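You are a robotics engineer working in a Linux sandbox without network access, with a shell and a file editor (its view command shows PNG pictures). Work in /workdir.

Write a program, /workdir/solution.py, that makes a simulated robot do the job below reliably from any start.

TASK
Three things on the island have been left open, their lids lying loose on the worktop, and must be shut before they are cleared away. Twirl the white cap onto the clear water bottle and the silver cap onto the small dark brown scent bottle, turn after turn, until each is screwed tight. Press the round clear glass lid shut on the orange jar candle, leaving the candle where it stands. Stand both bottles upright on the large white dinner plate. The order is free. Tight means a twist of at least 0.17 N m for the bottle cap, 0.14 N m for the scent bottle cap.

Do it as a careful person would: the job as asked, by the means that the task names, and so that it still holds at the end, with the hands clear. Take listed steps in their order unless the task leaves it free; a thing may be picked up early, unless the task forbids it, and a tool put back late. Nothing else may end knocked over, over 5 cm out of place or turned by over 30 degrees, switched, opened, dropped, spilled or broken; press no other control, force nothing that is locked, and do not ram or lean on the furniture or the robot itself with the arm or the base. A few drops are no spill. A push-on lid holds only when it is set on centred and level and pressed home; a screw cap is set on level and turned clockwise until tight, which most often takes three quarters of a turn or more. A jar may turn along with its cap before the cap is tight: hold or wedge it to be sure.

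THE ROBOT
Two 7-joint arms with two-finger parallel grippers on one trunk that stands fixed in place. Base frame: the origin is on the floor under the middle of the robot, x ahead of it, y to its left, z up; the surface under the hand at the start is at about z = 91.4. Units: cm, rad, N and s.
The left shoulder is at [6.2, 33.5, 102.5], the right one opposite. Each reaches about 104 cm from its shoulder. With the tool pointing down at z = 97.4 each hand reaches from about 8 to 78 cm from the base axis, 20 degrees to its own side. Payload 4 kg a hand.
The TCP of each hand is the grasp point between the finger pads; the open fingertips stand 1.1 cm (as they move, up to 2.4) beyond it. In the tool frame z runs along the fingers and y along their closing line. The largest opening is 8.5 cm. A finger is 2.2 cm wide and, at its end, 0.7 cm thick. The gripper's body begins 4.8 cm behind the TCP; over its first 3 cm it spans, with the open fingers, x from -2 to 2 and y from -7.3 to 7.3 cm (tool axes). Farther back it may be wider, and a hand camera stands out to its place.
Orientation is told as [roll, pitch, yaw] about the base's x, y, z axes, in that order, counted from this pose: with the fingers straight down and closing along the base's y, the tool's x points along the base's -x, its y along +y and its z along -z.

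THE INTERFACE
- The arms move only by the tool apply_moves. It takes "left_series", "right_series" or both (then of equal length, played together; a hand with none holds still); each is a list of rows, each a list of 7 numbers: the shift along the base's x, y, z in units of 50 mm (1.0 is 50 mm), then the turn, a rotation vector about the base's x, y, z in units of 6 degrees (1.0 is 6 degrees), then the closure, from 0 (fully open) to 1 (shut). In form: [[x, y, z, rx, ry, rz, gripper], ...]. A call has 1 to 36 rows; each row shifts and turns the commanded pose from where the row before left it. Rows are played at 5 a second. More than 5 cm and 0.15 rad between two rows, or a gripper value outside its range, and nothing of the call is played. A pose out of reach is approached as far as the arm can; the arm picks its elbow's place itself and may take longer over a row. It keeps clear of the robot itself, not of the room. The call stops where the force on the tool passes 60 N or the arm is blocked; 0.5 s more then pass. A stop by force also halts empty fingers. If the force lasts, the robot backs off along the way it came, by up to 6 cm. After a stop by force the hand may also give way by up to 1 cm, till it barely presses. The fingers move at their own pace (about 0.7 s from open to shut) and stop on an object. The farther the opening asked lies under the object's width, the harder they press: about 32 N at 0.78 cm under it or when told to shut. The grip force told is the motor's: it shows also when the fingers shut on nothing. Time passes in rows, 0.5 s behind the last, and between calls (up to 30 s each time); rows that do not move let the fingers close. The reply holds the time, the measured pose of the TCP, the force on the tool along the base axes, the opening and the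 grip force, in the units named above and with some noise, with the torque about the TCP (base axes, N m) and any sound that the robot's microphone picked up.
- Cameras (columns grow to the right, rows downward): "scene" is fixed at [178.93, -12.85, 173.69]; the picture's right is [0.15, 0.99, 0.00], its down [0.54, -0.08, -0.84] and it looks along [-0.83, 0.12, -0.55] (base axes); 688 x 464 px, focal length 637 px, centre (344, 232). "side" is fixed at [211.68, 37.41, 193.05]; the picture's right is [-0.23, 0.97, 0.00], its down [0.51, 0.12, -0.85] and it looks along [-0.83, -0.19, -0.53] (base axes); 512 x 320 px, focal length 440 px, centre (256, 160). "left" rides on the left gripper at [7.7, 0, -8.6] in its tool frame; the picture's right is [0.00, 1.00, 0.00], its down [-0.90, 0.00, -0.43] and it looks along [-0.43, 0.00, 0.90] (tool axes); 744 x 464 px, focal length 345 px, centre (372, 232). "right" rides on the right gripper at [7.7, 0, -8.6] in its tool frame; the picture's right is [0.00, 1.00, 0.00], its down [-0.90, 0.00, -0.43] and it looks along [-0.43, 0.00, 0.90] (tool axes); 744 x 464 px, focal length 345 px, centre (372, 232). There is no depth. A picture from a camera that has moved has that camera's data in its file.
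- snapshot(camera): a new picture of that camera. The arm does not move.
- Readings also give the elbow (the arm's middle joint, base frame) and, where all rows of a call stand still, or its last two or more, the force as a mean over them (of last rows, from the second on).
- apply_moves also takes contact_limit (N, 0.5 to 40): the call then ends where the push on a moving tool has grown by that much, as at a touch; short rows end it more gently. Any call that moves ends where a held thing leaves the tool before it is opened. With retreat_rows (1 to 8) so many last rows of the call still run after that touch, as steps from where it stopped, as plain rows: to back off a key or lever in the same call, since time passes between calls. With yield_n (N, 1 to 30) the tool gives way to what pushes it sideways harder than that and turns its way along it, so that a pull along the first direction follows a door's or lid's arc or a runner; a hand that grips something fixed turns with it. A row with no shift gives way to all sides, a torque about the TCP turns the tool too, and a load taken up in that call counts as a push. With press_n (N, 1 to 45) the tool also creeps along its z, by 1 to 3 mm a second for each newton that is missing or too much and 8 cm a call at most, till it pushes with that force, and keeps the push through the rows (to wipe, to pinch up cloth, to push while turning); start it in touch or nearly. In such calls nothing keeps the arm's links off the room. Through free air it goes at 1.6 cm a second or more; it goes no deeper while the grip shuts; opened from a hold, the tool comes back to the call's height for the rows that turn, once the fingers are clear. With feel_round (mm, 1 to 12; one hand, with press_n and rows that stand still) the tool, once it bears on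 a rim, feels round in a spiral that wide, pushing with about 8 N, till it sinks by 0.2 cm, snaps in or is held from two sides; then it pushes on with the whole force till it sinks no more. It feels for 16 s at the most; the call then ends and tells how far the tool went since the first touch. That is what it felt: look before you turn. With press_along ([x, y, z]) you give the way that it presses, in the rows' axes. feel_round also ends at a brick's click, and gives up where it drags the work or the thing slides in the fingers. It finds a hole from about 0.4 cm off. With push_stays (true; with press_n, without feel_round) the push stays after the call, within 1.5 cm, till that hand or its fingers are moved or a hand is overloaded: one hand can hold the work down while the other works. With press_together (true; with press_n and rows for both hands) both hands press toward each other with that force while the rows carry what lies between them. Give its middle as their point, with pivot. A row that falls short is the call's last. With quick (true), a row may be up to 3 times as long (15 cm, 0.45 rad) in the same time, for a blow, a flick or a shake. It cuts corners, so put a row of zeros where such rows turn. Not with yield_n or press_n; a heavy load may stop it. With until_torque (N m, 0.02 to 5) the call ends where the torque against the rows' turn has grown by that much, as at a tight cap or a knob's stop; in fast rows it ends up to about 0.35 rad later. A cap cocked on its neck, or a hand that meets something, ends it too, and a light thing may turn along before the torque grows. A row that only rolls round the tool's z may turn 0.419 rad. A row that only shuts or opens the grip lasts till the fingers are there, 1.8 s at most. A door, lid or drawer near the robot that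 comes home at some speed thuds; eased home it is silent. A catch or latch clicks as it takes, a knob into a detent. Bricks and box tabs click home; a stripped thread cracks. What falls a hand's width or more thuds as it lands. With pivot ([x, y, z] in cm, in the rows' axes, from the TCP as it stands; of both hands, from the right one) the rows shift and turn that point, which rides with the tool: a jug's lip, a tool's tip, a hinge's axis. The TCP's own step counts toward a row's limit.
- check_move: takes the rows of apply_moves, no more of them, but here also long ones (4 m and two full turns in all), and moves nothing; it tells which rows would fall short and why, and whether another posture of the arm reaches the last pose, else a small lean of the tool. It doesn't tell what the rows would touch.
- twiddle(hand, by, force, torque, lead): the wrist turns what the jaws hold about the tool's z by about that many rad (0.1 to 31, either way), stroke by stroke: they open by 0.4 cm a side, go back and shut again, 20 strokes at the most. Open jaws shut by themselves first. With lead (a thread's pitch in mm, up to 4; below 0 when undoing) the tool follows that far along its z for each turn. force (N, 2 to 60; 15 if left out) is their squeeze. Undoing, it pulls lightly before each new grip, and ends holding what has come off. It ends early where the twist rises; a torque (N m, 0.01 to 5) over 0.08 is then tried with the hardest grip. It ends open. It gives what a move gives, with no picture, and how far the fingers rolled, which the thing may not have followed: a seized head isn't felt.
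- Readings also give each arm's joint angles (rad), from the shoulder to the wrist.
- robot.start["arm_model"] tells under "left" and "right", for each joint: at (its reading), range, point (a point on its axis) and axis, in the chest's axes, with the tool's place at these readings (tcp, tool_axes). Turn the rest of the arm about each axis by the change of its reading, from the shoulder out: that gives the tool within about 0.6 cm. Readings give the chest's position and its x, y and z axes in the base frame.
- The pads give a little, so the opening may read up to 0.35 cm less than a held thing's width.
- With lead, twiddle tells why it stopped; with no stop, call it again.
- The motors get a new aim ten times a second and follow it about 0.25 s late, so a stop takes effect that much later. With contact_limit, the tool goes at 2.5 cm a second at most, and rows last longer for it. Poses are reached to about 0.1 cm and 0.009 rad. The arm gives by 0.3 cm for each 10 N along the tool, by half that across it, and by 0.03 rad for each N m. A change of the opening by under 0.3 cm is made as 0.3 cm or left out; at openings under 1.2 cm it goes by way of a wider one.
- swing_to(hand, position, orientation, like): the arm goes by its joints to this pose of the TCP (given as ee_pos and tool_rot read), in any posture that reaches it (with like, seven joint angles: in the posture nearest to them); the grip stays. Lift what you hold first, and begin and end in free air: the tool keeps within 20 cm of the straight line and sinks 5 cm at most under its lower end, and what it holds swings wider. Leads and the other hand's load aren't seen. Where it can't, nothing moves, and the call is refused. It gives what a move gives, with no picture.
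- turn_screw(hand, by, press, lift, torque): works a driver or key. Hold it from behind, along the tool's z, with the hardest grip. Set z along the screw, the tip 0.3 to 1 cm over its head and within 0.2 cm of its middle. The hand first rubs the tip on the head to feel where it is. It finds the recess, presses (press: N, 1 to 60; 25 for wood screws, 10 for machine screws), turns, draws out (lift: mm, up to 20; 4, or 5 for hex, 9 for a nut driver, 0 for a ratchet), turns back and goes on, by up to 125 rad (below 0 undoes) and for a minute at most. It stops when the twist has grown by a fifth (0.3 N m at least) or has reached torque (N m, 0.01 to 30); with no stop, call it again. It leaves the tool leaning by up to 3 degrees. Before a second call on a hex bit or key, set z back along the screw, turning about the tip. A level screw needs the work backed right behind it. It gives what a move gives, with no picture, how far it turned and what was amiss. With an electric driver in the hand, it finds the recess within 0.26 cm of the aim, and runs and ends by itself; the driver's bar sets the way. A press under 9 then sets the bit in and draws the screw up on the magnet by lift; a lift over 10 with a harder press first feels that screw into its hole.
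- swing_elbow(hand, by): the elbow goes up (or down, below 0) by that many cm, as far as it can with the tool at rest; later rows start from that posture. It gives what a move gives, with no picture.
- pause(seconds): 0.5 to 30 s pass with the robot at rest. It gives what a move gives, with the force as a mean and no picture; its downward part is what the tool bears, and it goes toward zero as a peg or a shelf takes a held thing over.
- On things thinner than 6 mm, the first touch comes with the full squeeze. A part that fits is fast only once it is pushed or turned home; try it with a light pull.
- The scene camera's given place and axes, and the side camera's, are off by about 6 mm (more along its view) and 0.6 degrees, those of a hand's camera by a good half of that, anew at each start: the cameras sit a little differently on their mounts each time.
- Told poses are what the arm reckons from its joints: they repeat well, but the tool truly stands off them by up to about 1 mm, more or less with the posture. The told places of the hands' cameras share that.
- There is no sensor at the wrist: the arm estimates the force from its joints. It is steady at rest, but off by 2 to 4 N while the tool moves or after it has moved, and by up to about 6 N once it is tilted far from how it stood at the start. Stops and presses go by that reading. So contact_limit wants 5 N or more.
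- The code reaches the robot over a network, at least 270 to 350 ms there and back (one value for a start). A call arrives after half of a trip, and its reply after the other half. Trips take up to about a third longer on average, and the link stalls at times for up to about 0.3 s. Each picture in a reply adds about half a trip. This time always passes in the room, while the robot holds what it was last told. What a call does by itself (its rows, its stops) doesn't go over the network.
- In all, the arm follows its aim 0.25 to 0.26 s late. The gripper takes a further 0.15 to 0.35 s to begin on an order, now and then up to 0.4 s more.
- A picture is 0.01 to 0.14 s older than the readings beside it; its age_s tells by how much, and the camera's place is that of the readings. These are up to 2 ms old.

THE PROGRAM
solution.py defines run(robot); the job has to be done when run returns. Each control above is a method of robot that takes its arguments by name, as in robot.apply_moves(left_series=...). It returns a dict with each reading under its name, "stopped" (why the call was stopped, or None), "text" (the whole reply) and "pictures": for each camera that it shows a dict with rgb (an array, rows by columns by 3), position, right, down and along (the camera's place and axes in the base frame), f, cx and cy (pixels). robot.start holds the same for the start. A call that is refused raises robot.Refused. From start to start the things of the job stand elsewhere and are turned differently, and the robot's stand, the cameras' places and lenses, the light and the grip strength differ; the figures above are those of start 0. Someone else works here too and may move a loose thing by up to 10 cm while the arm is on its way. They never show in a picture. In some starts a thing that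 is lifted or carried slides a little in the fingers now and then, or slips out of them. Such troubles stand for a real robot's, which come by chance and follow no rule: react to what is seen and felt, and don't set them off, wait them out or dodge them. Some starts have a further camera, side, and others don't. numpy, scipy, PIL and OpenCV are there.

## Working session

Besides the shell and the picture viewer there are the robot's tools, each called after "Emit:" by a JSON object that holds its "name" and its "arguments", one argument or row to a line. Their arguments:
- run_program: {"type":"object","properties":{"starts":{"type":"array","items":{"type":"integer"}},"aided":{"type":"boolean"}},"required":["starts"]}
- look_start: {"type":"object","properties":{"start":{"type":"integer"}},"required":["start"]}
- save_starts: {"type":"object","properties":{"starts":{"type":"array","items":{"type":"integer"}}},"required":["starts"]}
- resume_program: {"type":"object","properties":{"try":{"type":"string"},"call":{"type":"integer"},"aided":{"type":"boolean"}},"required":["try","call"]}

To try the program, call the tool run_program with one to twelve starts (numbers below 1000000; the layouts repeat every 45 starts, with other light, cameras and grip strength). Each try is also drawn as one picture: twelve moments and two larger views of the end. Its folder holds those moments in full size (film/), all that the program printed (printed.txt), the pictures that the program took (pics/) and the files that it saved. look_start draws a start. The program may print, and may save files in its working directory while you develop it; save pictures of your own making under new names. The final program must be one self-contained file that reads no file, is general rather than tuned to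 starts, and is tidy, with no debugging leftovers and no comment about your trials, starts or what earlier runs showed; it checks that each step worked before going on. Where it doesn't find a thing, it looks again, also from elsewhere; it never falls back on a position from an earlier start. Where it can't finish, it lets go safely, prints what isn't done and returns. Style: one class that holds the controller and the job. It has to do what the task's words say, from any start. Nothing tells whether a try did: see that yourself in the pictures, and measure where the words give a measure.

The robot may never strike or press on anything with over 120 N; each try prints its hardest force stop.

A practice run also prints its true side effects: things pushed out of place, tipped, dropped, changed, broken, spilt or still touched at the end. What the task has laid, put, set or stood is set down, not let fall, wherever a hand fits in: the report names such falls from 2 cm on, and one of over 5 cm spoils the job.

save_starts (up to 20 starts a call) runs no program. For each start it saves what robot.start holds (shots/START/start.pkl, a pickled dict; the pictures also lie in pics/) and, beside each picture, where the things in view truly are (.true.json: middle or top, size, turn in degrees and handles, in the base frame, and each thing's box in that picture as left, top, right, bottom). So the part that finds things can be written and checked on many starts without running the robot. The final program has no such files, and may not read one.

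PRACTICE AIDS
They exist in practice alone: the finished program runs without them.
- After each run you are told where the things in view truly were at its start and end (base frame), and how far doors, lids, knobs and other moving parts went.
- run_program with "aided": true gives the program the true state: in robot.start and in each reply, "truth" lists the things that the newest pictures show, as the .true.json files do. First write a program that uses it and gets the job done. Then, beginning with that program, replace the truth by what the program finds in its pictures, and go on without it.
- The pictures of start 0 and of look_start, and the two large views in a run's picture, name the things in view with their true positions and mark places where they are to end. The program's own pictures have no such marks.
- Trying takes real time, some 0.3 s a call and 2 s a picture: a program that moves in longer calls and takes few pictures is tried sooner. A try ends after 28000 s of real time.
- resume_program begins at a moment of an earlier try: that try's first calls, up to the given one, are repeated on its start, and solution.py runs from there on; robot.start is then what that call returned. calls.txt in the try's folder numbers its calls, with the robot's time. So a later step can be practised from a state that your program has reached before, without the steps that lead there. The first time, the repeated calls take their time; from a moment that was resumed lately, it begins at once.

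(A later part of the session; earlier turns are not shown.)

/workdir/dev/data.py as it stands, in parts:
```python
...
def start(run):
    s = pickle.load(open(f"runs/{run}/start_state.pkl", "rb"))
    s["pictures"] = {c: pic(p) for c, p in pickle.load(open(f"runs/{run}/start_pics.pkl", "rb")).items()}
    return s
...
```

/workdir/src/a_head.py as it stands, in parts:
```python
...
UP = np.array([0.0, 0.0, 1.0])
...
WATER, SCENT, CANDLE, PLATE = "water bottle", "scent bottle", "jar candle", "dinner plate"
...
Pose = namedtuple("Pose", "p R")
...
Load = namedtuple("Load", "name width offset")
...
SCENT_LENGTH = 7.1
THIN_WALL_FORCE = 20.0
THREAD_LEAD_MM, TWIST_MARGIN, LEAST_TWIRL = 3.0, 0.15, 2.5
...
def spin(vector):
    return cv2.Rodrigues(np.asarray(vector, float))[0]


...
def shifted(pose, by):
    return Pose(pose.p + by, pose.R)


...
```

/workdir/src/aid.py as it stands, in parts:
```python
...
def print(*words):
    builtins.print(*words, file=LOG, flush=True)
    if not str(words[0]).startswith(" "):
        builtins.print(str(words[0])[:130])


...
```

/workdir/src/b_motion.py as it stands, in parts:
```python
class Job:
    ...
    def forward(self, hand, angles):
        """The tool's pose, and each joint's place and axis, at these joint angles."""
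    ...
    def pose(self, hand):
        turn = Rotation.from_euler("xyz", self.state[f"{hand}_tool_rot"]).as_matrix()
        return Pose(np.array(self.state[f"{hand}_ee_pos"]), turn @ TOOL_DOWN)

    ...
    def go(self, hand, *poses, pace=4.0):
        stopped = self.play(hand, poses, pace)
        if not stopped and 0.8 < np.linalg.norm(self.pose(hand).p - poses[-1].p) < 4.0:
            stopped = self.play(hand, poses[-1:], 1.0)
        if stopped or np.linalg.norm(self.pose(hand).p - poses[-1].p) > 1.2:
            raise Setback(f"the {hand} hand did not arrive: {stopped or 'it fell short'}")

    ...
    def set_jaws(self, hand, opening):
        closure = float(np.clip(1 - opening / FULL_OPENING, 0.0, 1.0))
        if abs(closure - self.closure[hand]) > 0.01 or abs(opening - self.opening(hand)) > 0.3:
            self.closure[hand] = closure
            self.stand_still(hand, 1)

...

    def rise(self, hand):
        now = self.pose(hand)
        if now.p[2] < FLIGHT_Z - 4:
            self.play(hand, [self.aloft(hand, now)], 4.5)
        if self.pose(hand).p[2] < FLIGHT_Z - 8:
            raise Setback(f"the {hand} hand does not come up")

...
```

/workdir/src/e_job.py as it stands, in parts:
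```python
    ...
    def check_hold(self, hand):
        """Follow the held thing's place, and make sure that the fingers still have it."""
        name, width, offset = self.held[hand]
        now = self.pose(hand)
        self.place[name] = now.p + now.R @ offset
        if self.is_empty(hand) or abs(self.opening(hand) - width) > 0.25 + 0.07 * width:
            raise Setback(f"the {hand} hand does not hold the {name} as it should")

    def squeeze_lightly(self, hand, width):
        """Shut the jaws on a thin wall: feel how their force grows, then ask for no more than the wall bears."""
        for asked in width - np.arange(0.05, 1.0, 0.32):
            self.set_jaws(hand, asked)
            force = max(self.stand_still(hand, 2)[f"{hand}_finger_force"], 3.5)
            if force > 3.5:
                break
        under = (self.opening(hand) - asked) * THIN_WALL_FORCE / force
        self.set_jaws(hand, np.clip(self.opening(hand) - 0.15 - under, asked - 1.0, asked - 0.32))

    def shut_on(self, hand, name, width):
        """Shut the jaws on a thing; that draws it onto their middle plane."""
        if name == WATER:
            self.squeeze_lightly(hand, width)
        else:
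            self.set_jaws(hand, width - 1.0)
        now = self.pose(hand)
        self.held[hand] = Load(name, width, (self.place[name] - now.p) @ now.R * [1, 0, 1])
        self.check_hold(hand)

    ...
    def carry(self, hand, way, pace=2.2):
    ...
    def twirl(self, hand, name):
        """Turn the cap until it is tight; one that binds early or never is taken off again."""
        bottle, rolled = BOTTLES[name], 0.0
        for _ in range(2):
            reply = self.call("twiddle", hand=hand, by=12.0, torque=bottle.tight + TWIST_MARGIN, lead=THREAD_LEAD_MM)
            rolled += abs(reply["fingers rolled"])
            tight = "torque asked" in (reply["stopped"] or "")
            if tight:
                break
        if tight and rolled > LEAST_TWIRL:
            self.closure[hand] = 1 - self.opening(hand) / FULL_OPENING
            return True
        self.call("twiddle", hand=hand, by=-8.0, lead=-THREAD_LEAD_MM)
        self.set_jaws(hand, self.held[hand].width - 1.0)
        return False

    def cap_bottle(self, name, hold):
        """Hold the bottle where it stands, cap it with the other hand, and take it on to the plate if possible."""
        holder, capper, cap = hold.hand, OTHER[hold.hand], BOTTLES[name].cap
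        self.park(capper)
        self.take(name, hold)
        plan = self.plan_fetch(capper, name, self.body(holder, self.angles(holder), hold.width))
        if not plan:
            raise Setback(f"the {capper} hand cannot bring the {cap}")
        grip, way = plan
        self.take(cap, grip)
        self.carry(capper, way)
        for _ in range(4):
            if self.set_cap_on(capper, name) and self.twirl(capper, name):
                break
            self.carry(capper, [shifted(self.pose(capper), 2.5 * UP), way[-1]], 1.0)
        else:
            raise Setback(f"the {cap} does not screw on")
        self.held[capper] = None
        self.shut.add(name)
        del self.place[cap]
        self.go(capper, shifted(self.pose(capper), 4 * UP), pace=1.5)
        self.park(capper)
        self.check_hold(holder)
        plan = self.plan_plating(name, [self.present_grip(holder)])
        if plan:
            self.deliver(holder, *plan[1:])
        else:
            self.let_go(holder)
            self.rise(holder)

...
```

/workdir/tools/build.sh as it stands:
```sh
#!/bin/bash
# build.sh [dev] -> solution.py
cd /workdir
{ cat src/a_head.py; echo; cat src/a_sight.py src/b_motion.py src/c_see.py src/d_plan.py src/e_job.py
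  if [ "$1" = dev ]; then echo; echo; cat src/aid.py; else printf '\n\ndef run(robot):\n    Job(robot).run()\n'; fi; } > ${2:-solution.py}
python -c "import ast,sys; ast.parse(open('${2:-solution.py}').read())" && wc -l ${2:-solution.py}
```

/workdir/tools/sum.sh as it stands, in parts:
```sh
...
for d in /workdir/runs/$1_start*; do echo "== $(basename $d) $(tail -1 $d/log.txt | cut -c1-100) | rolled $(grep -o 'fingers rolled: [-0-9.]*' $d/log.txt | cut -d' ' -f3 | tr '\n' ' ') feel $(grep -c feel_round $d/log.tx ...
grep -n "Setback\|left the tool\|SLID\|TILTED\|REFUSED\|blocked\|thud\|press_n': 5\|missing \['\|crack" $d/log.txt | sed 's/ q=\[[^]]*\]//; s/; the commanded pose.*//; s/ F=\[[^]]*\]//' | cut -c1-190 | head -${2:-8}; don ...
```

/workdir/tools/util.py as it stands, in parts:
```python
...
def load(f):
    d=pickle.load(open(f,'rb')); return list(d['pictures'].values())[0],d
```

```bash
cd /workdir; python - <<'E'
def sub(f,a,b):
    s=open(f).read(); assert s.count(a)==1,(f,a,s.count(a)); open(f,'w').write(s.replace(a,b))
f='src/e_job.py'
s=open(f).read()
a=s.index('    def squeeze_lightly'); b=s.index('        now = self.pose(hand)\n        self.held[hand] = Load(name, width, (self.place')
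open(f,'w').write(s[:a]+'''    def shut_on(self, hand, name, width):
        """Shut the jaws on a thing, which draws it onto their middle plane; a thin wall gets a light squeeze."""
        for under in (0.05, 0.36, 0.67, 1.0) if name == WATER else (1.0,):
            self.set_jaws(hand, width - under)
            if self.state[f"{hand}_finger_force"] > LIGHT_SQUEEZE:
                break
'''+s[b:])
sub('src/a_head.py','THIN_WALL_FORCE = 20.0','LIGHT_SQUEEZE = 15.5')
sub(f,'''        self.set_jaws(hand, self.held[hand].width - 1.0)
        return False
''','''        self.set_jaws(hand, self.held[hand].width - 1.0)
        return False
''')
sub(f,'''            self.carry(capper, [shifted(self.pose(capper), 2.5 * UP), way[-1]], 1.0)
''','''            self.go(capper, shifted(self.pose(capper), 2.5 * UP), pace=1.0)
            self.unwind(capper)
            self.carry(capper, way[-1:], 1.0)
''')
sub('src/b_motion.py','''    def rise(self, hand):''','''    def unwind(self, hand):
        """Roll the hand back the way it came, until the wrist's last joint is at mid-range."""
        now, angles = self.pose(hand), self.angles(hand)
        back = -angles[6] * self.forward(hand, angles)[2][6]
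        self.go(hand, *(Pose(now.p, spin(back * share) @ now.R) for share in (0.5, 1.0)), pace=2.5)

    def rise(self, hand):''')
E
python - <<'E'
import pickle
s=pickle.load(open('/workdir/shots/0/start.pkl','rb')); print(s['arm_model']['left']['range'])
E
grep -n "cap_bottle/carry\|cap_bottle/twirl\|twirl/twirl" runs/020_start68/calls.txt runs/020_start68/log.txt | head -3 | cut -c1-100; sed -n 45,49p runs/020_start68/calls.txt
```

```text
[[-3.05433, 3.05433], [-2.19911, 2.19911], [-3.05433, 3.05433], [0.03491, 2.53073], [-3.05433, 3.05433], [-2.04204, 2.04204], [-3.05433, 3.05433]]
runs/020_start68/log.txt:48:  #42 t=129 cap_bottle/carry r  p=[45.4, -25.94, 115.35] w=3.15 gf=28 F=
runs/020_start68/log.txt:55:  #47 t=170 twirl/twirl r {'by': 12.0, 'torque': 0.32, 'lead': 3.0} p=[4
runs/020_start68/log.txt:56:  #48 t=207 twirl/twirl r {'by': -8.0, 'lead': -3.0} p=[48.28, -25.77, 1
45 134.2 s apply_moves
46 139.9 s apply_moves
47 169.9 s twiddle
48 207.1 s twiddle
49 208.1 s apply_moves
```

```bash
cd /workdir; sed -i 's/by=-8.0, lead/by=-14.0, lead/' src/e_job.py; tools/build.sh dev; cat dev/faults.py >> solution.py
```

```text
1449 solution.py
```

Emit:
{"name": "run_program", "arguments": {
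  "starts": [68,70],
  "aided": true
}}

```text
start 68: the program ran to its end; ended at 608 s after 209 calls; force stops 0; side effects: none; picture: runs/021_start68/film.png
truly, at the start (base frame, cm): room scent bottle middle [53.2, 3.1, 97.6], turned -160.0 degrees; jar candle middle [98.2, -20.1, 97.1], turned 131.0 degrees; dinner plate middle [91.9, 14.6, 92.6], turned 74.0 degrees; water bottle middle [48.6, -25.6, 100.5], turned -177.0 degrees; scent bottle cap middle [56.1, 10.0, 92.2], turned -90.0 degrees; bottle cap middle [56.1, -30.0, 92.0], turned -90.0 degrees
truly, at the end (base frame, cm): room scent bottle middle [88.8, 12.8, 98.2], turned -152.0 degrees; jar candle middle [98.2, -20.1, 97.1], turned 131.0 degrees; dinner plate middle [91.9, 14.6, 92.6], turned 74.0 degrees; water bottle middle [96.3, 14.8, 101.2], turned -167.0 degrees; scent bottle cap middle [88.8, 12.8, 103.9], turned -74.0 degrees; candle lid middle [98.2, -20.1, 102.7], turned -85.0 degrees; bottle cap middle [96.3, 14.8, 110.0], turned 49.0 degrees
truly, parts that move: spray button slides from 0 (shut) to 3 (open) mm: -0 at the start, -0 to -0 on the way, -0 at the end; spray head slides from 0 (shut) to 70 (open) mm: -0 at the start, -0 to -0 on the way, -0 at the end
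FAULT
Setback: the water bottle has been moved.
FAULT undo
FAULT
Setback: the silver cap has been moved.
The job is done.

start 70: the program ran to its end; ended at 564 s after 154 calls; force stops 0; side effects: water bottle cap tipped; water bottle cap on the floor; picture: runs/021_start70/film.png
truly, at the start (base frame, cm): room scent bottle middle [33.6, 1.6, 97.6], turned 135.0 degrees; jar candle middle [39.1, -16.6, 97.1], turned 103.0 degrees; dinner plate middle [68.9, 10.4, 92.6], turned -4.0 degrees; water bottle middle [52.2, -28.2, 100.5], turned 175.0 degrees; scent bottle cap middle [32.6, 10.0, 92.2], turned -90.0 degrees; bottle cap middle [32.6, -30.0, 92.0], turned -90.0 degrees
truly, at the end (base frame, cm): room scent bottle middle [33.6, 1.6, 97.6], turned 135.0 degrees; jar candle middle [39.1, -16.6, 97.1], turned 103.0 degrees; dinner plate middle [68.9, 10.4, 92.6], turned -4.0 degrees; water bottle middle [52.2, -28.1, 100.5], turned -178.0 degrees; candle lid middle [75.0, -30.0, 92.5], turned -90.0 degrees; paper towel middle [98.7, -45.7, 107.1], its own corners [[105.0, -45.9, 93.9], [91.5, -43.8, 93.3], [100.5, -54.1, 116.3], [104.8, -45.8, 121.4]], 20% lying open; paper towel roll middle [102.9, -49.6, 107.6], turned -90.0 degrees
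truly, parts that move: spray button slides from 0 (shut) to 3 (open) mm: -0 at the start, -0 to -0 on the way, -0 at the end; spray head slides from 0 (shut) to 70 (open) mm: -0 at the start, -0 to -0 on the way, -0 at the end
FAULT undo
Setback: the white cap does not screw on.
Setback: the white cap is nowhere to be seen.
Setback: the white cap is nowhere to be seen.
Setback: the white cap is nowhere to be seen.
Not done: the water bottle is not shut; the scent bottle is not shut; the jar candle is not shut; the water bottle is not on the p
```

```bash
cd /workdir; grep -B6 -A48 "FAULT undo" runs/021_start70/log.txt | sed 's/; the commanded pose.*//; s/ q=\[[^]]*\]//' | cut -c1-290; ls runs/021_start70 | grep set_cap
```

```text
  #43 t=136 cap_bottle/carry r  p=[49.23, -28.54, 115.25] w=3.12 gf=24 F=[0.2, -0.9, -1.9]  (3s)
   slide white cap -0.08 err [0.11, -0.03, -0.01]
   saw water bottle [52.2, -28.4, 91.3] s=1.16 err=[0.05, -0.06, 0.04]
  #45 t=138 set_cap_on/carry r  p=[52.15, -28.38, 112.83] w=3.12 gf=25 F=[-1.0, -0.5, -1.0]  (5s)
  #46 t=140 set_cap_on/lower r {'contact_limit': 6.0} p=[52.17, -28.35, 112.29] w=3.12 gf=25 F=[-1.1, -0.5, 0.5] stopped in row 7 (right hand): touch (5s)
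  #47 t=150 cap_bottle/set_cap_on r {'press_n': 8, 'feel_round': 4} p=[51.93, -28.63, 111.66] w=3.12 gf=25 F=[-0.1, -0.1, -1.6] the right tool went since the first touch: [-0.25, -0.29, -0.59]; stopped in row 3 (right hand): it sank and bears again, or is held from two sides
FAULT undo water bottle
  #48 t=180 twirl/twirl r {'by': 12.0, 'torque': 0.32, 'lead': 3.0} p=[51.87, -28.57, 111.44] w=4.75 gf=0 F=[0.3, -0.3, 0.1] fingers rolled: 4.381; strokes: 4; stopped: the twist at the wrist rose to the torque asked for (67s)
  #49 t=218 twirl/twirl r {'by': -14.0, 'lead': -3.0} p=[51.89, -28.7, 112.39] w=3.17 gf=26 F=[-0.5, -1.6, -1.1] fingers rolled: -7.348; strokes: 4; stopped: it has come off its thread and is still held (85s)
  #50 t=219 twirl/set_jaws r  p=[51.9, -28.71, 112.38] w=3.17 gf=27 F=[-0.5, -1.6, -1.1]  (3s)
  #51 t=221 shut_a_bottle/cap_bottle r  p=[51.92, -28.74, 114.94] w=3.17 gf=27 F=[-0.3, -1.0, -1.8]  (3s)
  #52 t=227 cap_bottle/unwind r  p=[51.93, -28.66, 114.87] w=3.17 gf=27 F=[-0.2, -0.5, -2.0]  (14s)
  #53 t=229 cap_bottle/carry r  p=[49.21, -28.48, 115.27] w=3.17 gf=26 F=[0.4, -1.7, -1.0]  (6s)
   slide white cap 0.16 err [0.08, 0.03, 0.05]
   saw water bottle [52.1, -28.4, 91.4] s=1.15 err=[0.03, 0.02, -0.04]
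  #55 t=232 set_cap_on/carry r  p=[52.03, -28.48, 112.94] w=3.17 gf=27 F=[1.4, 0.9, 0.4]  (5s)
  #56 t=233 set_cap_on/settle r  p=[52.05, -28.36, 112.88] w=3.17 gf=27 F=[1.1, 0.4, -0.2]  (2s)
  #57 t=235 set_cap_on/lower r {'contact_limit': 6.0} p=[52.09, -28.33, 112.38] w=3.17 gf=27 F=[0.3, 1.2, 1.1] stopped in row 6 (right hand): touch (5s)
  #58 t=252 cap_bottle/set_cap_on r {'press_n': 8, 'feel_round': 4} p=[52.07, -28.37, 112.35] w=3.17 gf=27 F=[0.5, 1.0, 7.3] the right tool went since the first touch: [-0.03, -0.05, -0.01] (45s)
  #59 t=254 shut_a_bottle/cap_bottle r  p=[52.06, -28.51, 114.33] w=3.17 gf=27 F=[-1.3, 1.0, -2.1]  (4s)
  #60 t=255 cap_bottle/unwind r  p=[52.03, -28.54, 114.39] w=3.17 gf=28 F=[-1.7, 1.2, -0.8]  (2s)
  #61 t=257 cap_bottle/carry r  p=[49.22, -28.51, 115.26] w=3.17 gf=26 F=[0.0, -0.5, -0.5]  (4s)
Setback: the white cap does not screw on.
  #62 t=261 touch_down/lower r {'contact_limit': 6.0} p=[49.27, -28.47, 110.5] w=3.17 gf=26 F=[-0.4, 0.3, -1.1] stopped in row 16 (right hand): touch (11s)
  #63 t=263 touch_down/lower r {'contact_limit': 6.0} p=[49.2, -28.45, 110.19] w=3.17 gf=27 F=[-1.7, 0.4, 0.0] stopped in row 3 (right hand): touch (4s)
  #64 t=264 let_go/set_jaws r  p=[49.25, -28.53, 110.2] w=4.95 gf=0 F=[0.0, 0.4, -1.3] heard: thud (3s)
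  #65 t=266 put_down/let_go r  p=[49.26, -28.48, 114.19] w=4.95 gf=0 F=[-0.5, -0.2, -1.1] heard: thud, thud (3s)
  #66 t=267 clear_hands/rise r  p=[49.24, -28.48, 124.44] w=4.95 gf=0 F=[-1.4, 0.3, -1.0]  (4s)
  #67 t=271 park/fly r  p=[29.27, -60.52, 128.39] w=4.95 gf=0 F=[-0.3, -0.2, -0.4]  (7s)
  #68 t=272 let_go/set_jaws l  p=[52.28, -28.15, 98.15] w=8.51 gf=0 F=[2.3, 2.3, -1.8]  (2s)
  #69 t=274 put_down/let_go l  p=[53.06, -24.29, 98.83] w=8.51 gf=0 F=[1.8, 1.3, -1.8]  (2s)
  #70 t=276 clear_hands/rise l  p=[53.04, -24.3, 124.43] w=8.47 gf=0 F=[0.8, 2.4, -2.1]  (3s)
  #71 t=279 survey/fly l  p=[41.97, 18.01, 134.05] w=8.47 gf=0 F=[0.2, 2.0, -0.5]  (5s)
  #73 t=282 survey/fly l  p=[68.02, 11.97, 131.02] w=8.51 gf=0 F=[-0.8, 2.5, -0.1]  (3s)
  #75 t=286 fly/swing l  p=[29.17, 60.6, 128.41] w=8.51 gf=0 F=[-0.5, 0.5, -1.1]  (5s)
  #76 t=291 fly/swing r  p=[42.02, -18.04, 134.03] w=4.95 gf=0 F=[-0.9, 0.4, -1.7]  (7s)
  #77 t=293 survey/set_jaws r  p=[42.02, -18.03, 134.03] w=8.51 gf=0 F=[-0.9, 0.4, -1.7]  (2s)
  #79 t=296 survey/fly r  p=[67.93, -12.01, 131.04] w=8.51 gf=0 F=[-2.0, 0.4, -1.5]  (3s)
   mounts {'left': [0.28, -0.16, -0.83, -0.1, -0.09, -0.05], 'right': [-0.09, 0.12, -0.67, -0.36, -0.09, -0.01], 'scene': [-0.11, 0.18, -0.27, 0.45, 0.36, 0.05]}
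   found dinner plate [69.1, 10.4, 91.4] s=1.23 err=[0.2, 0.0, 0.0]
   found jar candle [39.2, -16.7, 91.4] s=1.17 err=[0.05, -0.1, 0.0]
   found scent bottle [33.7, 1.6, 91.4] s=0.94 err=[0.1, 0.05, 0.0] yaw err 2
   found water bottle [52.2, -28.2, 91.4] s=1.15 err=[0.05, -0.15, 0.0]
   found glass lid [75.1, -30.0, 91.4] s=1.10 err=[0.1, 0.0, 0.0]
   found white cap [110.0, -48.3, 91.4] s=0.48 err=[60.8, -19.8, -21.1]
   found silver cap [32.7, 9.9, 91.4] s=1.10 err=[0.1, -0.1, 0.0]
   missing ['white cap'] 13s
  #81 t=313 fly/swing r  p=[29.09, -60.59, 128.42] w=8.51 gf=0 F=[0.6, -0.4, -0.2]  (18s)
  #82 t=318 fly/swing l  p=[34.04, 8.02, 127.95] w=8.47 gf=0 F=[0.3, 0.8, -1.3]  (6s)
  #84 t=321 survey/fly l  p=[51.93, 29.89, 129.07] w=8.51 gf=0 F=[-1.1, 1.5, -1.4]  (4s)
  #86 t=325 fly/swing l  p=[61.95, -8.14, 128.97] w=8.47 gf=0 F=[0.7, 0.8, -1.8]  (4s)
  #88 t=328 survey/fly l  p=[82.05, 18.11, 127.02] w=8.51 gf=0 F=[0.7, 2.2, -1.4]  (3s)
  #90 t=333 fly/swing l  p=[29.12, 60.6, 128.43] w=8.51 gf=0 F=[1.3, 0.3, 0.0]  (5s)
  #91 t=338 fly/swing r  p=[33.99, -8.01, 127.98] w=8.51 gf=0 F=[-1.9, -0.4, -1.8]  (6s)
  #93 t=342 survey/fly r  p=[52.03, -29.92, 129.07] w=8.51 gf=0 F=[-0.3, -0.9, -1.9]  (4s)
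s_029_right_set_cap_on.pkl
s_037_right_set_cap_on.pkl
s_044_right_set_cap_on.pkl
s_054_right_set_cap_on.pkl
```

```bash
cd /workdir; ls; wc -l src/*.py; cat tools/build.sh; ls runs | tail -8
```

```text
dev
old
pics
runs
shots
solution.py
src
start0
tools
view
  139 src/a_head.py
  111 src/a_sight.py
   94 src/aid.py
  272 src/b_motion.py
  220 src/c_see.py
  259 src/d_plan.py
  351 src/e_job.py
 1446 total
#!/bin/bash
# build.sh [dev] -> solution.py
cd /workdir
{ cat src/a_head.py; echo; cat src/a_sight.py src/b_motion.py src/c_see.py src/d_plan.py src/e_job.py
  if [ "$1" = dev ]; then echo; echo; cat src/aid.py; else printf '\n\ndef run(robot):\n    Job(robot).run()\n'; fi; } > ${2:-solution.py}
python -c "import ast,sys; ast.parse(open('${2:-solution.py}').read())" && wc -l ${2:-solution.py}
020_start71
020_start72
020_start73
020_start74
020_start75
020_start76
021_start68
021_start70
```

```bash
cd /workdir; cat src/a_head.py src/a_sight.py
```

```text
"""Shut the two bottles and the jar candle, and stand the bottles on the plate.

One hand holds a bottle from the side, where it stands, while the other twirls its cap on from
above. The glass lid is wider than the jaws, so it is scooped up and pinched by its rim. Things are
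found by fitting their known outlines to the pictures. Units: cm, rad, N.
"""
import itertools
from collections import namedtuple
from contextlib import contextmanager, suppress

import cv2
import numpy as np
from scipy.optimize import least_squares
from scipy.spatial import Delaunay
from scipy.spatial.transform import Rotation

LEFT, RIGHT = "left", "right"
OTHER = {LEFT: RIGHT, RIGHT: LEFT}
UP = np.array([0.0, 0.0, 1.0])
UPRIGHT, TOOL_DOWN = np.eye(3), np.diag([-1.0, 1.0, -1.0])
ALL_YAWS = np.arange(10) * np.pi / 10
WORKTOP = 91.4
FLIGHT_Z = WORKTOP + 33.0
FULL_OPENING = 8.53
EASY_REACH = 96.0
SIDEWAYS, DOWNWARD = np.radians(11), np.pi / 2

WATER, SCENT, CANDLE, PLATE = "water bottle", "scent bottle", "jar candle", "dinner plate"
WHITE_CAP, SILVER_CAP, LID = "white cap", "silver cap", "glass lid"

Pose = namedtuple("Pose", "p R")
# way: legs from flying height to the gripping pose; angles: the arm's joints at their end.
Grip = namedtuple("Grip", "hand way angles heading width")
# offset: from the TCP to the middle of the thing's underside, in the tool's frame.
Load = namedtuple("Load", "name width offset")
Shot = namedtuple("Shot", "camera picture tool opening")
View = namedtuple("View", "place axes focal centre edges")
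Match = namedtuple("Match", "score foot yaw")
Size = namedtuple("Size", "radius height")
SIZE = {
    WATER: Size(3.3, 18.3), SCENT: Size(3.7, 12.4), CANDLE: Size(5.05, 11.3), PLATE: Size(13.4, 2.5),
    WHITE_CAP: Size(1.58, 1.2), SILVER_CAP: Size(1.35, 1.6), LID: Size(5.05, 2.15),
}

# What the things look like: convex solids, each given by rings of (height, radius).
SOLIDS = {
    WATER: [[(0.1, 2.6), (1.2, 3.25), (12.6, 3.25), (13.6, 3.05), (15.0, 2.55), (16.0, 2.0), (16.8, 1.3)],
            [(8.9, 3.25)], [(12.5, 3.25)], [(18.3, 1.3)]],
    SCENT: [[(0.0, 3.25), (0.7, 3.55), (8.8, 3.55), (9.9, 2.95), (10.7, 1.9)], [(10.7, 0.98), (12.6, 0.95)]],
    CANDLE: [[(0.0, 4.6), (0.6, 5.05), (9.0, 4.95), (11.3, 4.5)], [(2.95, 4.65)], [(11.3, 4.47)]],
    PLATE: [[(2.55, 13.45)], [(0.7, 7.65)]],
    WHITE_CAP: [[(0.0, 1.58), (1.2, 1.58)], [(1.24, 1.54)]],
    SILVER_CAP: [[(0.0, 1.35), (1.55, 1.35)], [(1.63, 1.3)]],
    LID: [[(1.3, 5.03), (2.05, 5.04)], [(1.9, 2.94)]],
}
SCENT_ASPECT, SCENT_SQUARENESS = 0.62, 3.3
# The agreement with a picture's edges that the outline of a thing in plain sight has.
CLARITY = {WATER: 0.26, SCENT: 0.4, CANDLE: 0.38, PLATE: 0.38, WHITE_CAP: 0.4, SILVER_CAP: 0.36, LID: 0.33}
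# Where a hand looks from, at first and when something is missing: x, y to its own side, z, heading, pitch.
LOOKOUTS = ([(42, 18, 134, -14, 62), (68, 12, 131, -14, 45)],
            [(34, 8, 128, -40, 72), (52, 30, 129, 10, 55), (62, -8, 129, -35, 48), (82, 18, 127, -10, 32)])

# side, top: the TCP's height and the bottle's width in a grip from there; seat: how far the cap
# sinks over the neck before it is turned; tight: the twist that the cap needs, in N m; slot: how far
# from the plate's middle the bottle is to stand.
Bottle = namedtuple("Bottle", "cap side top seat tight slot")
BOTTLES = {
    WATER: Bottle(WHITE_CAP, (6.7, 5.75), (19.0, 2.8), 0.65, 0.17, 4.4),
    SCENT: Bottle(SILVER_CAP, (5.5, 4.45), (8.7, 4.45), 1.05, 0.14, 3.5),
}
SCENT_LENGTH = 7.1
LIGHT_SQUEEZE = 15.5
THREAD_LEAD_MM, TWIST_MARGIN, LEAST_TWIRL = 3.0, 0.15, 2.5
PLATE_FLOOR, FLOOR_RADIUS = 0.6, 7.65
LIFTS = (2.5, 6.7, 10.5, 17.0, 24.0)
SLIDE_ALLOWANCE = 3.3
SCOOP_OPENING, RIM_THICKNESS = 3.2, 1.05
PLUG_RADIUS, PLUG_HEIGHT = 3.9, 1.1


class Setback(Exception):
    """A step did not work out; the job looks again and takes the step anew."""


def level(heading):
    return np.array([np.cos(heading), np.sin(heading), 0.0])


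def frame(heading, pitch, roll=0.0):
    """Tool axes with the fingers along heading, pitch below level; at roll 0 the camera is on top."""
    z = level(heading) * np.cos(pitch) - UP * np.sin(pitch)
    x = level(heading) * np.sin(pitch) + UP * np.cos(pitch)
    return np.column_stack([x, level(heading - np.pi / 2), z]) @ spin(UP * roll)


def spin(vector):
    return cv2.Rodrigues(np.asarray(vector, float))[0]


def turn_between(a, b):
    return Rotation.from_matrix(b @ a.T).as_rotvec()


def wrap(angle, period=2 * np.pi):
    return (angle + period / 2) % period - period / 2


def fan(most, step):
    """Angles to either side, up to so many degrees, the smallest first."""
    return np.radians(sorted(range(-most, most + 1, step), key=abs))


def heading_of(vector):
    return np.arctan2(vector[1], vector[0])


def apart(a, b):
    return np.hypot(a[0] - b[0], a[1] - b[1])


def shifted(pose, by):
    return Pose(pose.p + by, pose.R)


def legs(poses, step, turn_step):
    """The poses along straight legs through the given ones, without the first."""
    way = []
    for a, b in zip(poses, poses[1:]):
        shift, turn = b.p - a.p, turn_between(a.R, b.R)
        count = int(max(np.linalg.norm(shift) / step, np.linalg.norm(turn) / turn_step)) + 1
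        way += [Pose(a.p + shift * t, spin(turn * t) @ a.R) for t in np.arange(1, count + 1) / count]
    return way


def fingertip(opening):
    """How far the fingertips stand beyond the TCP; the fingers swing on 5.75 cm links."""
    return np.sqrt(5.75 ** 2 - (opening / 2 - 0.57) ** 2) - 3.3


def view_of(picture, mount):
    """A picture's camera, set right by the shift and turn of its mount."""
    axes = np.array([picture["right"], picture["down"], picture["along"]])
    centre = np.array([picture["cx"], picture["cy"]]) - 0.5
    return View(picture["position"] + mount[:3] @ axes, spin(mount[3:]) @ axes, picture["f"], centre, None)


def project(view, points):
    local = (points - view.place) @ view.axes.T
    return view.centre + view.focal * local[..., :2] / np.maximum(local[..., 2:], 0.5)


def on_worktop(view, pixels):
    rays = np.column_stack([(pixels - view.centre) / view.focal, np.ones(len(pixels))]) @ view.axes
    return view.place + rays * (WORKTOP - view.place[2]) / rays[:, 2:]


def sample(image, pixels):
    return cv2.remap(image, pixels.astype(np.float32), None, cv2.INTER_LINEAR)


def edge_maps(rgb):
    """For a picture and its halvings: each edge as a vector at twice its angle, and a 1 for what is in sight."""
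    maps, image = [], np.log(cv2.GaussianBlur(rgb.astype(np.float32), None, 0.7) + 12)
    for _ in range(4):
        gx, gy = cv2.Scharr(image, -1, 1, 0), cv2.Scharr(image, -1, 0, 1)
        xx, yy, xy = (gx * gx).sum(axis=2), (gy * gy).sum(axis=2), (gx * gy).sum(axis=2)
        size = np.sqrt(xx + yy) + 1e-6
        weight = 1 / (size * (size + 3 * np.median(size)))
        maps.append(np.dstack([(xx - yy) * weight, 2 * xy * weight, np.ones_like(weight)]))
        image = cv2.pyrDown(image)
    return maps


def masked(view, solids):
    """The view without what these convex solids hide."""
    maps = [edges.copy() for edges in view.edges]
    for solid, (halvings, edges) in itertools.product(solids, enumerate(maps)):
        corners = cv2.convexHull((project(view, solid) / 2 ** halvings).round().astype(np.int32))
        cv2.fillConvexPoly(edges, corners, (0, 0, 0))
    return view._replace(edges=maps)


def outline(view, solids, count=40):
    """Points along the outlines of convex solids in this view, and the edge vectors to be expected there."""
    points, angles = [], []
    for solid in solids:
        pixels = project(view, solid)
        hull = cv2.convexHull(pixels.astype(np.float32), returnPoints=False).ravel()
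        hull = np.r_[hull, hull[0]]
        sides = np.diff(pixels[hull], axis=0)
        length = np.r_[0, np.cumsum(np.hypot(*sides.T) + 1e-6)]
        at = np.interp((np.arange(count) + 0.5) / count * length[-1], length, np.arange(len(hull)))
        side, share = at.astype(int), at[:, None] % 1
        points.append(solid[hull[side]] * (1 - share) + solid[hull[side + 1]] * share)
        angles.append(2 * np.arctan2(sides[side, 0], -sides[side, 1]))
    angles = np.concatenate(angles)
    return np.vstack(points), np.column_stack([np.cos(angles), np.sin(angles)])


def agreement(views, solids, shifts, grain):
    """For each shift of the solids: how well the outlines that are in sight lie on edges of that grain."""
    fit = seen = 0.0
    for view in views:
        points, expected = outline(view, solids)
        pixels_per_cm = view.focal / np.linalg.norm(points.mean(axis=0) - view.place)
        halvings = int(np.clip(np.log2(grain * pixels_per_cm) + 0.5, 0, 3))
        edges = sample(view.edges[halvings], project(view, points + shifts[:, None]) / 2 ** halvings)
        fit = fit + np.einsum("spk,pk->s", edges[..., :2], expected) / len(points)
        seen = seen + edges[..., 2].mean(axis=1)
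    return fit / (seen + 0.3 + 0.1 * len(views))


def lattice(reach, step):
    line = np.arange(-reach, reach + step / 2, step)
    return np.array([(x, y, 0.0) for x in line for y in line])


def speckle_pairs(first, second):
    """Pixels at which two pictures show the same patches of the speckled worktop."""
    step, size, reach = 0.1, 50, 24
    grid = np.moveaxis(np.mgrid[15:105:step, -45:45:step, WORKTOP:WORKTOP + 1], 0, -1)[:, :, 0]
    views = [view_of(picture, np.zeros(6)) for picture in (first, second)]
    grains, plain = [], True
    for picture, view in zip((first, second), views):
        flat = sample(np.log(picture["rgb"].mean(axis=2, dtype=np.float32) + 10), project(view, grid))
        grain = cv2.GaussianBlur(flat, None, 1.0) - cv2.GaussianBlur(flat, None, 3.0)
        plain = plain & (cv2.blur(np.abs(grain), (11, 11)) < 0.03) & (flat > np.log(35))
        grains.append(np.clip(grain, -0.05, 0.05))
    pairs = []
    for row, column in itertools.product(range(reach, len(grid) - size - reach, size), repeat=2):
        patch = np.s_[row:row + size, column:column + size]
        if plain[patch].mean() > 0.95:
            wider = grains[1][row - reach:row + size + reach, column - reach:column + size + reach]
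            likeness = cv2.matchTemplate(wider, grains[0][patch], cv2.TM_CCOEFF_NORMED)
            likeness = cv2.resize(likeness, None, fx=5, fy=5, interpolation=cv2.INTER_CUBIC)
            if likeness.max() > 0.35:
                peak = (np.array(np.unravel_index(likeness.argmax(), likeness.shape)) - 2) / 5 - reach
                middle = grid[row + size // 2, column + size // 2]
                pairs.append((project(views[0], middle), project(views[1], middle + step * np.r_[peak, 0])))
    return np.reshape(pairs, (-1, 2, 2)).transpose(1, 0, 2)


def fit_mount(misfit, shift, turn):
    """The shift and turn of a camera's mount, of about these sizes, that leave the least misfit."""
    sizes, found = np.repeat([shift, turn], 3), np.zeros(6)
    for loss in ("soft_l1", "cauchy"):
        found = least_squares(lambda trial: np.r_[trial, misfit(trial * sizes)], found, loss=loss).x
    return found * sizes
```

```bash
cd /workdir; cat src/b_motion.py
```

```text
class Job:
    """The controller and the job."""

    def __init__(self, robot):
        self.robot = robot
        self.state = robot.start
        self.arms = {hand: self.read_arm(hand) for hand in OTHER}
        self.closure = {LEFT: 0.0, RIGHT: 0.0}
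        self.held = {LEFT: None, RIGHT: None}
        self.place, self.lean, self.yaw, self.area = {}, {}, 0.0, None
        self.mount, self.shut = {}, set()
        self.snapped = self.wary = False

    # ---------------------------------------------------------------- model of the arms

    def read_arm(self, hand):
        model = self.robot.start["arm_model"][hand]
        chest, axes = np.array(self.state["chest position"]), np.array(self.state["chest axes"])
        points = np.array(model["point"]) @ axes + chest
        tool = Pose(np.array(model["tcp"]) @ axes + chest, (np.array(model["tool_axes"]) @ axes).T)
        return {
            "at": np.array(model["at"]), "range": np.array(model["range"]), "points": points,
            "axes": np.array(model["axis"]) @ axes, "tool": tool,
            "shoulder": np.array([*points[0, :2], points[1, 2]]),
            "lengths": np.linalg.norm(np.diff([*points[1::2], tool.p], axis=0), axis=1),
        }

    def forward(self, hand, angles):
        """The tool's pose, and each joint's place and axis, at these joint angles."""
        arm = self.arms[hand]
        R, offset, points, axes = np.eye(3), np.zeros(3), [], []
        for point, axis, change in zip(arm["points"], arm["axes"], angles - arm["at"]):
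            points.append(R @ point + offset)
            axes.append(R @ axis)
            R = R @ spin(axis * change)
            offset = points[-1] - R @ point
        return Pose(R @ arm["tool"].p + offset, R @ arm["tool"].R), np.array(points), np.array(axes)

    def within_range(self, hand, angles):
        low, high = self.arms[hand]["range"].T
        spare = np.array([0.1, 0.1, 0.1, 0.05, 0.15, 0.06, 0.15]) + 0.07 * self.wary
        return bool(np.all((angles > low + spare) & (angles < high - spare)) and angles[3] > 0.4 + 0.1 * self.wary)

    def posture(self, hand, pose):
        """Joint angles that give this pose with the elbow up, or None."""
        arm = self.arms[hand]
        upper, fore, tool = arm["lengths"]
        wrist = pose.p - tool * pose.R[:, 2] - arm["shoulder"]
        span = np.linalg.norm(wrist)
        if not upper - fore < span < upper + fore:
            return None
        bend = np.arccos((span ** 2 - upper ** 2 - fore ** 2) / (2 * upper * fore))
        lean = np.arccos(wrist[2] / span) - np.arcsin(fore * np.sin(bend) / span)
        forearm = frame(heading_of(wrist), lean + bend - np.pi / 2)
        a, b, c = Rotation.from_matrix(forearm.T @ pose.R @ spin([1e-6, 0, 0])).as_euler("ZYZ")
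        if abs(a) + abs(c) > abs(wrap(a + np.pi)) + abs(wrap(c + np.pi)):
            a, b, c = wrap(a + np.pi), -b, wrap(c + np.pi)
        side = -np.sign(arm["axes"][0][2])
        angles = np.array([-side * heading_of(wrist), lean, 0.0, bend, side * a, -b, side * c])
        return angles if self.within_range(hand, angles) else None

    def follow(self, hand, angles, goal):
        """The joint angles that the arm takes on a short step to goal: it moves its joints least."""
        for _ in range(8):
            pose, points, axes = self.forward(hand, angles)
            error = np.r_[(goal.p - pose.p) / 50, cv2.Rodrigues(goal.R @ pose.R.T)[0].ravel()]
            if np.linalg.norm(error) < 4e-3:
                return (angles, points) if self.within_range(hand, angles) else (None, None)
            jacobian = np.vstack([np.cross(axes, pose.p - points).T / 50, axes.T])
            angles = angles + jacobian.T @ np.linalg.solve(jacobian @ jacobian.T + 1e-4 * np.eye(6), error)
        return None, None

    @staticmethod
    def hand_balls(opening):
        """Balls (x, y, z, radius in the tool's frame) that fill the gripper, its camera and the wrist."""
        half, tip = opening / 2, fingertip(opening)
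        side = [(0, half, tip - 1.0, 1.1), (0, half + 0.6, tip - 3.0, 1.2), (0, half + 1.7, tip - 5.2, 1.5),
                (0, 4.3 + 0.25 * half, -7.3, 1.8), (6.0, 2.5, -16.5, 2.8)]
        middle = [(7.2, 0, -9.6, 2.6), (0, 0, -9.5, 3.8), (-3.2, 0, -11.2, 2.6), (0, 0, -13.5, 4.2),
                  (0, 0, -18, 4.7), (0, 0, -22, 4.7), (0, 0, -26, 5.2), (0, 0, -31.5, 7.4)]
        return np.array(side + [(x, -y, z, r) for x, y, z, r in side] + middle, float)

    @staticmethod
    def arm_balls(points):
        shoulder, elbow, wrist = points[1::2]
        along = np.linspace(0, 1, 6)[:-1, None]
        centres = np.vstack([shoulder + along * (elbow - shoulder), elbow + along * (wrist - elbow)])
        return np.column_stack([centres, np.full(len(centres), 5.2)])

    @staticmethod
    def carried(balls, poses):
        places, turns = map(np.array, zip(*poses))
        centres = (balls[:, :3] @ turns.transpose(0, 2, 1) + places[:, None]).reshape(-1, 3)
        return np.column_stack([centres, np.tile(balls[:, 3], len(poses))])

    def columns(self, without):
        """Upright cylinders (x, y, radius, top) round the things that stand about, and the trunk."""
        columns = [(*self.state["chest position"][:2], 8.0, np.inf)]
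        for name, foot in self.place.items():
            if name not in without:
                top = foot[2] + SIZE[name].height + (name in self.shut) * (1.2 if name == CANDLE else 0.4)
                columns.append((*foot[:2], SIZE[name].radius, top))
        return np.array(columns)

    def gap(self, balls, without):
        """The least distance from any of the balls to a thing."""
        x, y, radius, top = self.columns(without).T[:, :, None]
        beside = np.hypot(balls[:, 0] - x, balls[:, 1] - y) - radius - 0.5 * self.wary
        return (np.hypot(np.maximum(beside, 0), np.maximum(balls[:, 2] - top, 0)) - balls[:, 3]).min()

    def body(self, hand, angles, opening):
        """Balls round the whole arm at these joint angles; the first ten are its upper arm and forearm."""
        pose, points, _ = self.forward(hand, angles)
        return np.vstack([self.arm_balls(points), self.carried(self.hand_balls(opening), [pose])])

    def trace(self, hand, poses, opening, without=(), room=1.0, angles=None, load=(), beside=None):
        """The joint angles at the end of straight legs through the poses; None if the way is not clear.

        The arm begins at angles, or with its elbow up. load: balls round what the hand holds.
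        beside: balls round the other arm, where that is not parked.
        """
        angles = self.posture(hand, poses[0]) if angles is None else angles
        if angles is None:
            return None
        way = legs(poses, 2.0, 0.12)
        swept = self.carried(np.vstack([self.hand_balls(opening), *load]), way)
        if self.gap(swept, without) < room:
            return None
        links = []
        for pose in way[::-2][::-1]:
            angles, points = self.follow(hand, angles, pose)
            if angles is None or points[3, 2] < WORKTOP + 20:
                return None
            links.append(self.arm_balls(points))
        links = np.vstack(links)
        if self.gap(links, without) < room + 1.5:
            return None
        if beside is not None:
            balls = np.vstack([swept, links])
            if (np.linalg.norm(balls[:, None, :3] - beside[:, :3], axis=2) - beside[:, 3] - balls[:, 3:]).min() < 2.5:
                return None
        return angles

    # ---------------------------------------------------------------- moving

    def call(self, control, **arguments):
        try:
            self.state = getattr(self.robot, control)(**arguments)
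        except self.robot.Refused as refusal:
            raise Setback(f"{control} was refused: {refusal}") from refusal
        self.snapped |= "snap" in self.state["text"].partition("heard")[2]
        return self.state

    def pose(self, hand):
        turn = Rotation.from_euler("xyz", self.state[f"{hand}_tool_rot"]).as_matrix()
        return Pose(np.array(self.state[f"{hand}_ee_pos"]), turn @ TOOL_DOWN)

    def angles(self, hand):
        return np.array(self.state[f"{hand}_joint angles"])

    def opening(self, hand):
        return float(np.clip(self.state[f"{hand}_opening"], 0.0, FULL_OPENING))

    def bearing(self, hand, point):
        return heading_of(point - self.arms[hand]["shoulder"])

    def reach(self, hand, point):
        return apart(point, self.arms[hand]["shoulder"])

    def nearest_first(self, name):
        return sorted(OTHER, key=lambda hand: self.reach(hand, self.place[name]))

    def play(self, hand, poses, pace, **options):
        """Move along straight legs at pace cm a row; tell why the move stopped, if it did."""
        way = [self.pose(hand)] + legs([self.pose(hand), *poses], pace, np.clip(0.05 * pace, 0.03, 0.14))
        rows = [[*((b.p - a.p) / 5).tolist(), *(np.degrees(turn_between(a.R, b.R)) / 6).tolist(), self.closure[hand]]
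                for a, b in zip(way, way[1:])]
        for first in range(0, len(rows), 36):
            stopped = self.call("apply_moves", **{f"{hand}_series": rows[first:first + 36]}, **options)["stopped"]
            if stopped:
                return stopped
        return None

    def go(self, hand, *poses, pace=4.0):
        stopped = self.play(hand, poses, pace)
        if not stopped and 0.8 < np.linalg.norm(self.pose(hand).p - poses[-1].p) < 4.0:
            stopped = self.play(hand, poses[-1:], 1.0)
        if stopped or np.linalg.norm(self.pose(hand).p - poses[-1].p) > 1.2:
            raise Setback(f"the {hand} hand did not arrive: {stopped or 'it fell short'}")

    def settle(self, hand, pose, within):
        """Take up what the joints have left over of a move to this pose."""
        for _ in range(3):
            if np.linalg.norm(self.pose(hand).p - pose.p) > within:
                self.go(hand, pose, pace=1.0)

    def lower(self, hand, by, pace=0.2):
        """Go down by so much at most; tell whether something was touched."""
        stopped = self.play(hand, [shifted(self.pose(hand), -by * UP)], pace, contact_limit=6.0)
        if stopped and ("force" not in stopped or "other arm" in stopped):
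            raise Setback(f"the {hand} hand was stopped on its way down: {stopped}")
        return bool(stopped)

    def stand_still(self, hand, rows, **options):
        return self.call("apply_moves", **{f"{hand}_series": [[0.0] * 6 + [self.closure[hand]]] * rows}, **options)

    def set_jaws(self, hand, opening):
        closure = float(np.clip(1 - opening / FULL_OPENING, 0.0, 1.0))
        if abs(closure - self.closure[hand]) > 0.01 or abs(opening - self.opening(hand)) > 0.3:
            self.closure[hand] = closure
            self.stand_still(hand, 1)

    def aloft(self, hand, pose):
        """The pose at flying height over this one; it leans or draws in where the reach asks for that."""
        bearing = self.bearing(hand, pose.p)
        leans = np.radians(range(0, 50, 10)) if pose.R[2, 2] < -0.7 else [0.0]
        for inward, lean in itertools.product(range(0, 40, 4), leans):
            above = Pose(np.array([*pose.p[:2], max(pose.p[2], FLIGHT_Z)]) - inward * level(bearing),
                         spin(level(bearing - np.pi / 2) * lean) @ pose.R)
            angles = self.posture(hand, above)
            if angles is not None and angles[3] > 0.55:
                return above
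        return shifted(pose, max(FLIGHT_Z - pose.p[2], 0) * UP)

    def unwind(self, hand):
        """Roll the hand back the way it came, until the wrist's last joint is at mid-range."""
        now, angles = self.pose(hand), self.angles(hand)
        back = -angles[6] * self.forward(hand, angles)[2][6]
        self.go(hand, *(Pose(now.p, spin(back * share) @ now.R) for share in (0.5, 1.0)), pace=2.5)

    def rise(self, hand):
        now = self.pose(hand)
        if now.p[2] < FLIGHT_Z - 4:
            self.play(hand, [self.aloft(hand, now)], 4.5)
        if self.pose(hand).p[2] < FLIGHT_Z - 8:
            raise Setback(f"the {hand} hand does not come up")

    def fly(self, hand, goal):
        """Go over all things to a pose at flying height, and arrive with the elbow up."""
        self.rise(hand)
        angles = self.posture(hand, goal)
        if angles is None:
            raise Setback(f"the {hand} hand cannot reach {goal.p.round()}")
        straight = self.trace(hand, [self.pose(hand), goal], FULL_OPENING, room=3.0, angles=self.angles(hand))
        if straight is not None and np.abs(straight - angles).max() < 0.45:
            self.play(hand, [goal], 4.8)
        if np.abs(self.angles(hand) - angles).max() > 0.6 or np.linalg.norm(self.pose(hand).p - goal.p) > 1.0:
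            try:
                self.swing(hand, goal, angles)
            except Setback:
                for stop in np.linspace(self.angles(hand), angles, 4)[1:-1]:
                    pose = self.forward(hand, stop)[0]
                    self.swing(hand, shifted(pose, max(FLIGHT_Z - pose.p[2], 0) * UP), stop)
                self.swing(hand, goal, angles)
        if np.linalg.norm(turn_between(self.pose(hand).R, goal.R)) > 0.05:
            self.go(hand, goal)

    def swing(self, hand, goal, angles):
        orientation = Rotation.from_matrix(goal.R @ TOOL_DOWN @ spin([1e-6, 1e-6, 0])).as_euler("xyz")
        reply = self.call("swing_to", hand=hand, position=goal.p.tolist(), orientation=orientation.tolist(),
                          like=angles.tolist())
        if reply["stopped"]:
            raise Setback(f"the {hand} arm was stopped: {reply['stopped']}")

    def park(self, hand):
        """Take the arm out of the other one's way, beside its own shoulder."""
        shoulder = self.arms[hand]["shoulder"]
        heading = np.sign(shoulder[1]) * np.radians(50)
        spot = np.array([*shoulder[:2], FLIGHT_Z + 4]) + 36 * level(heading)
        if np.linalg.norm(self.pose(hand).p - spot) > 2:
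            self.fly(hand, Pose(spot, frame(heading, np.radians(75))))
```

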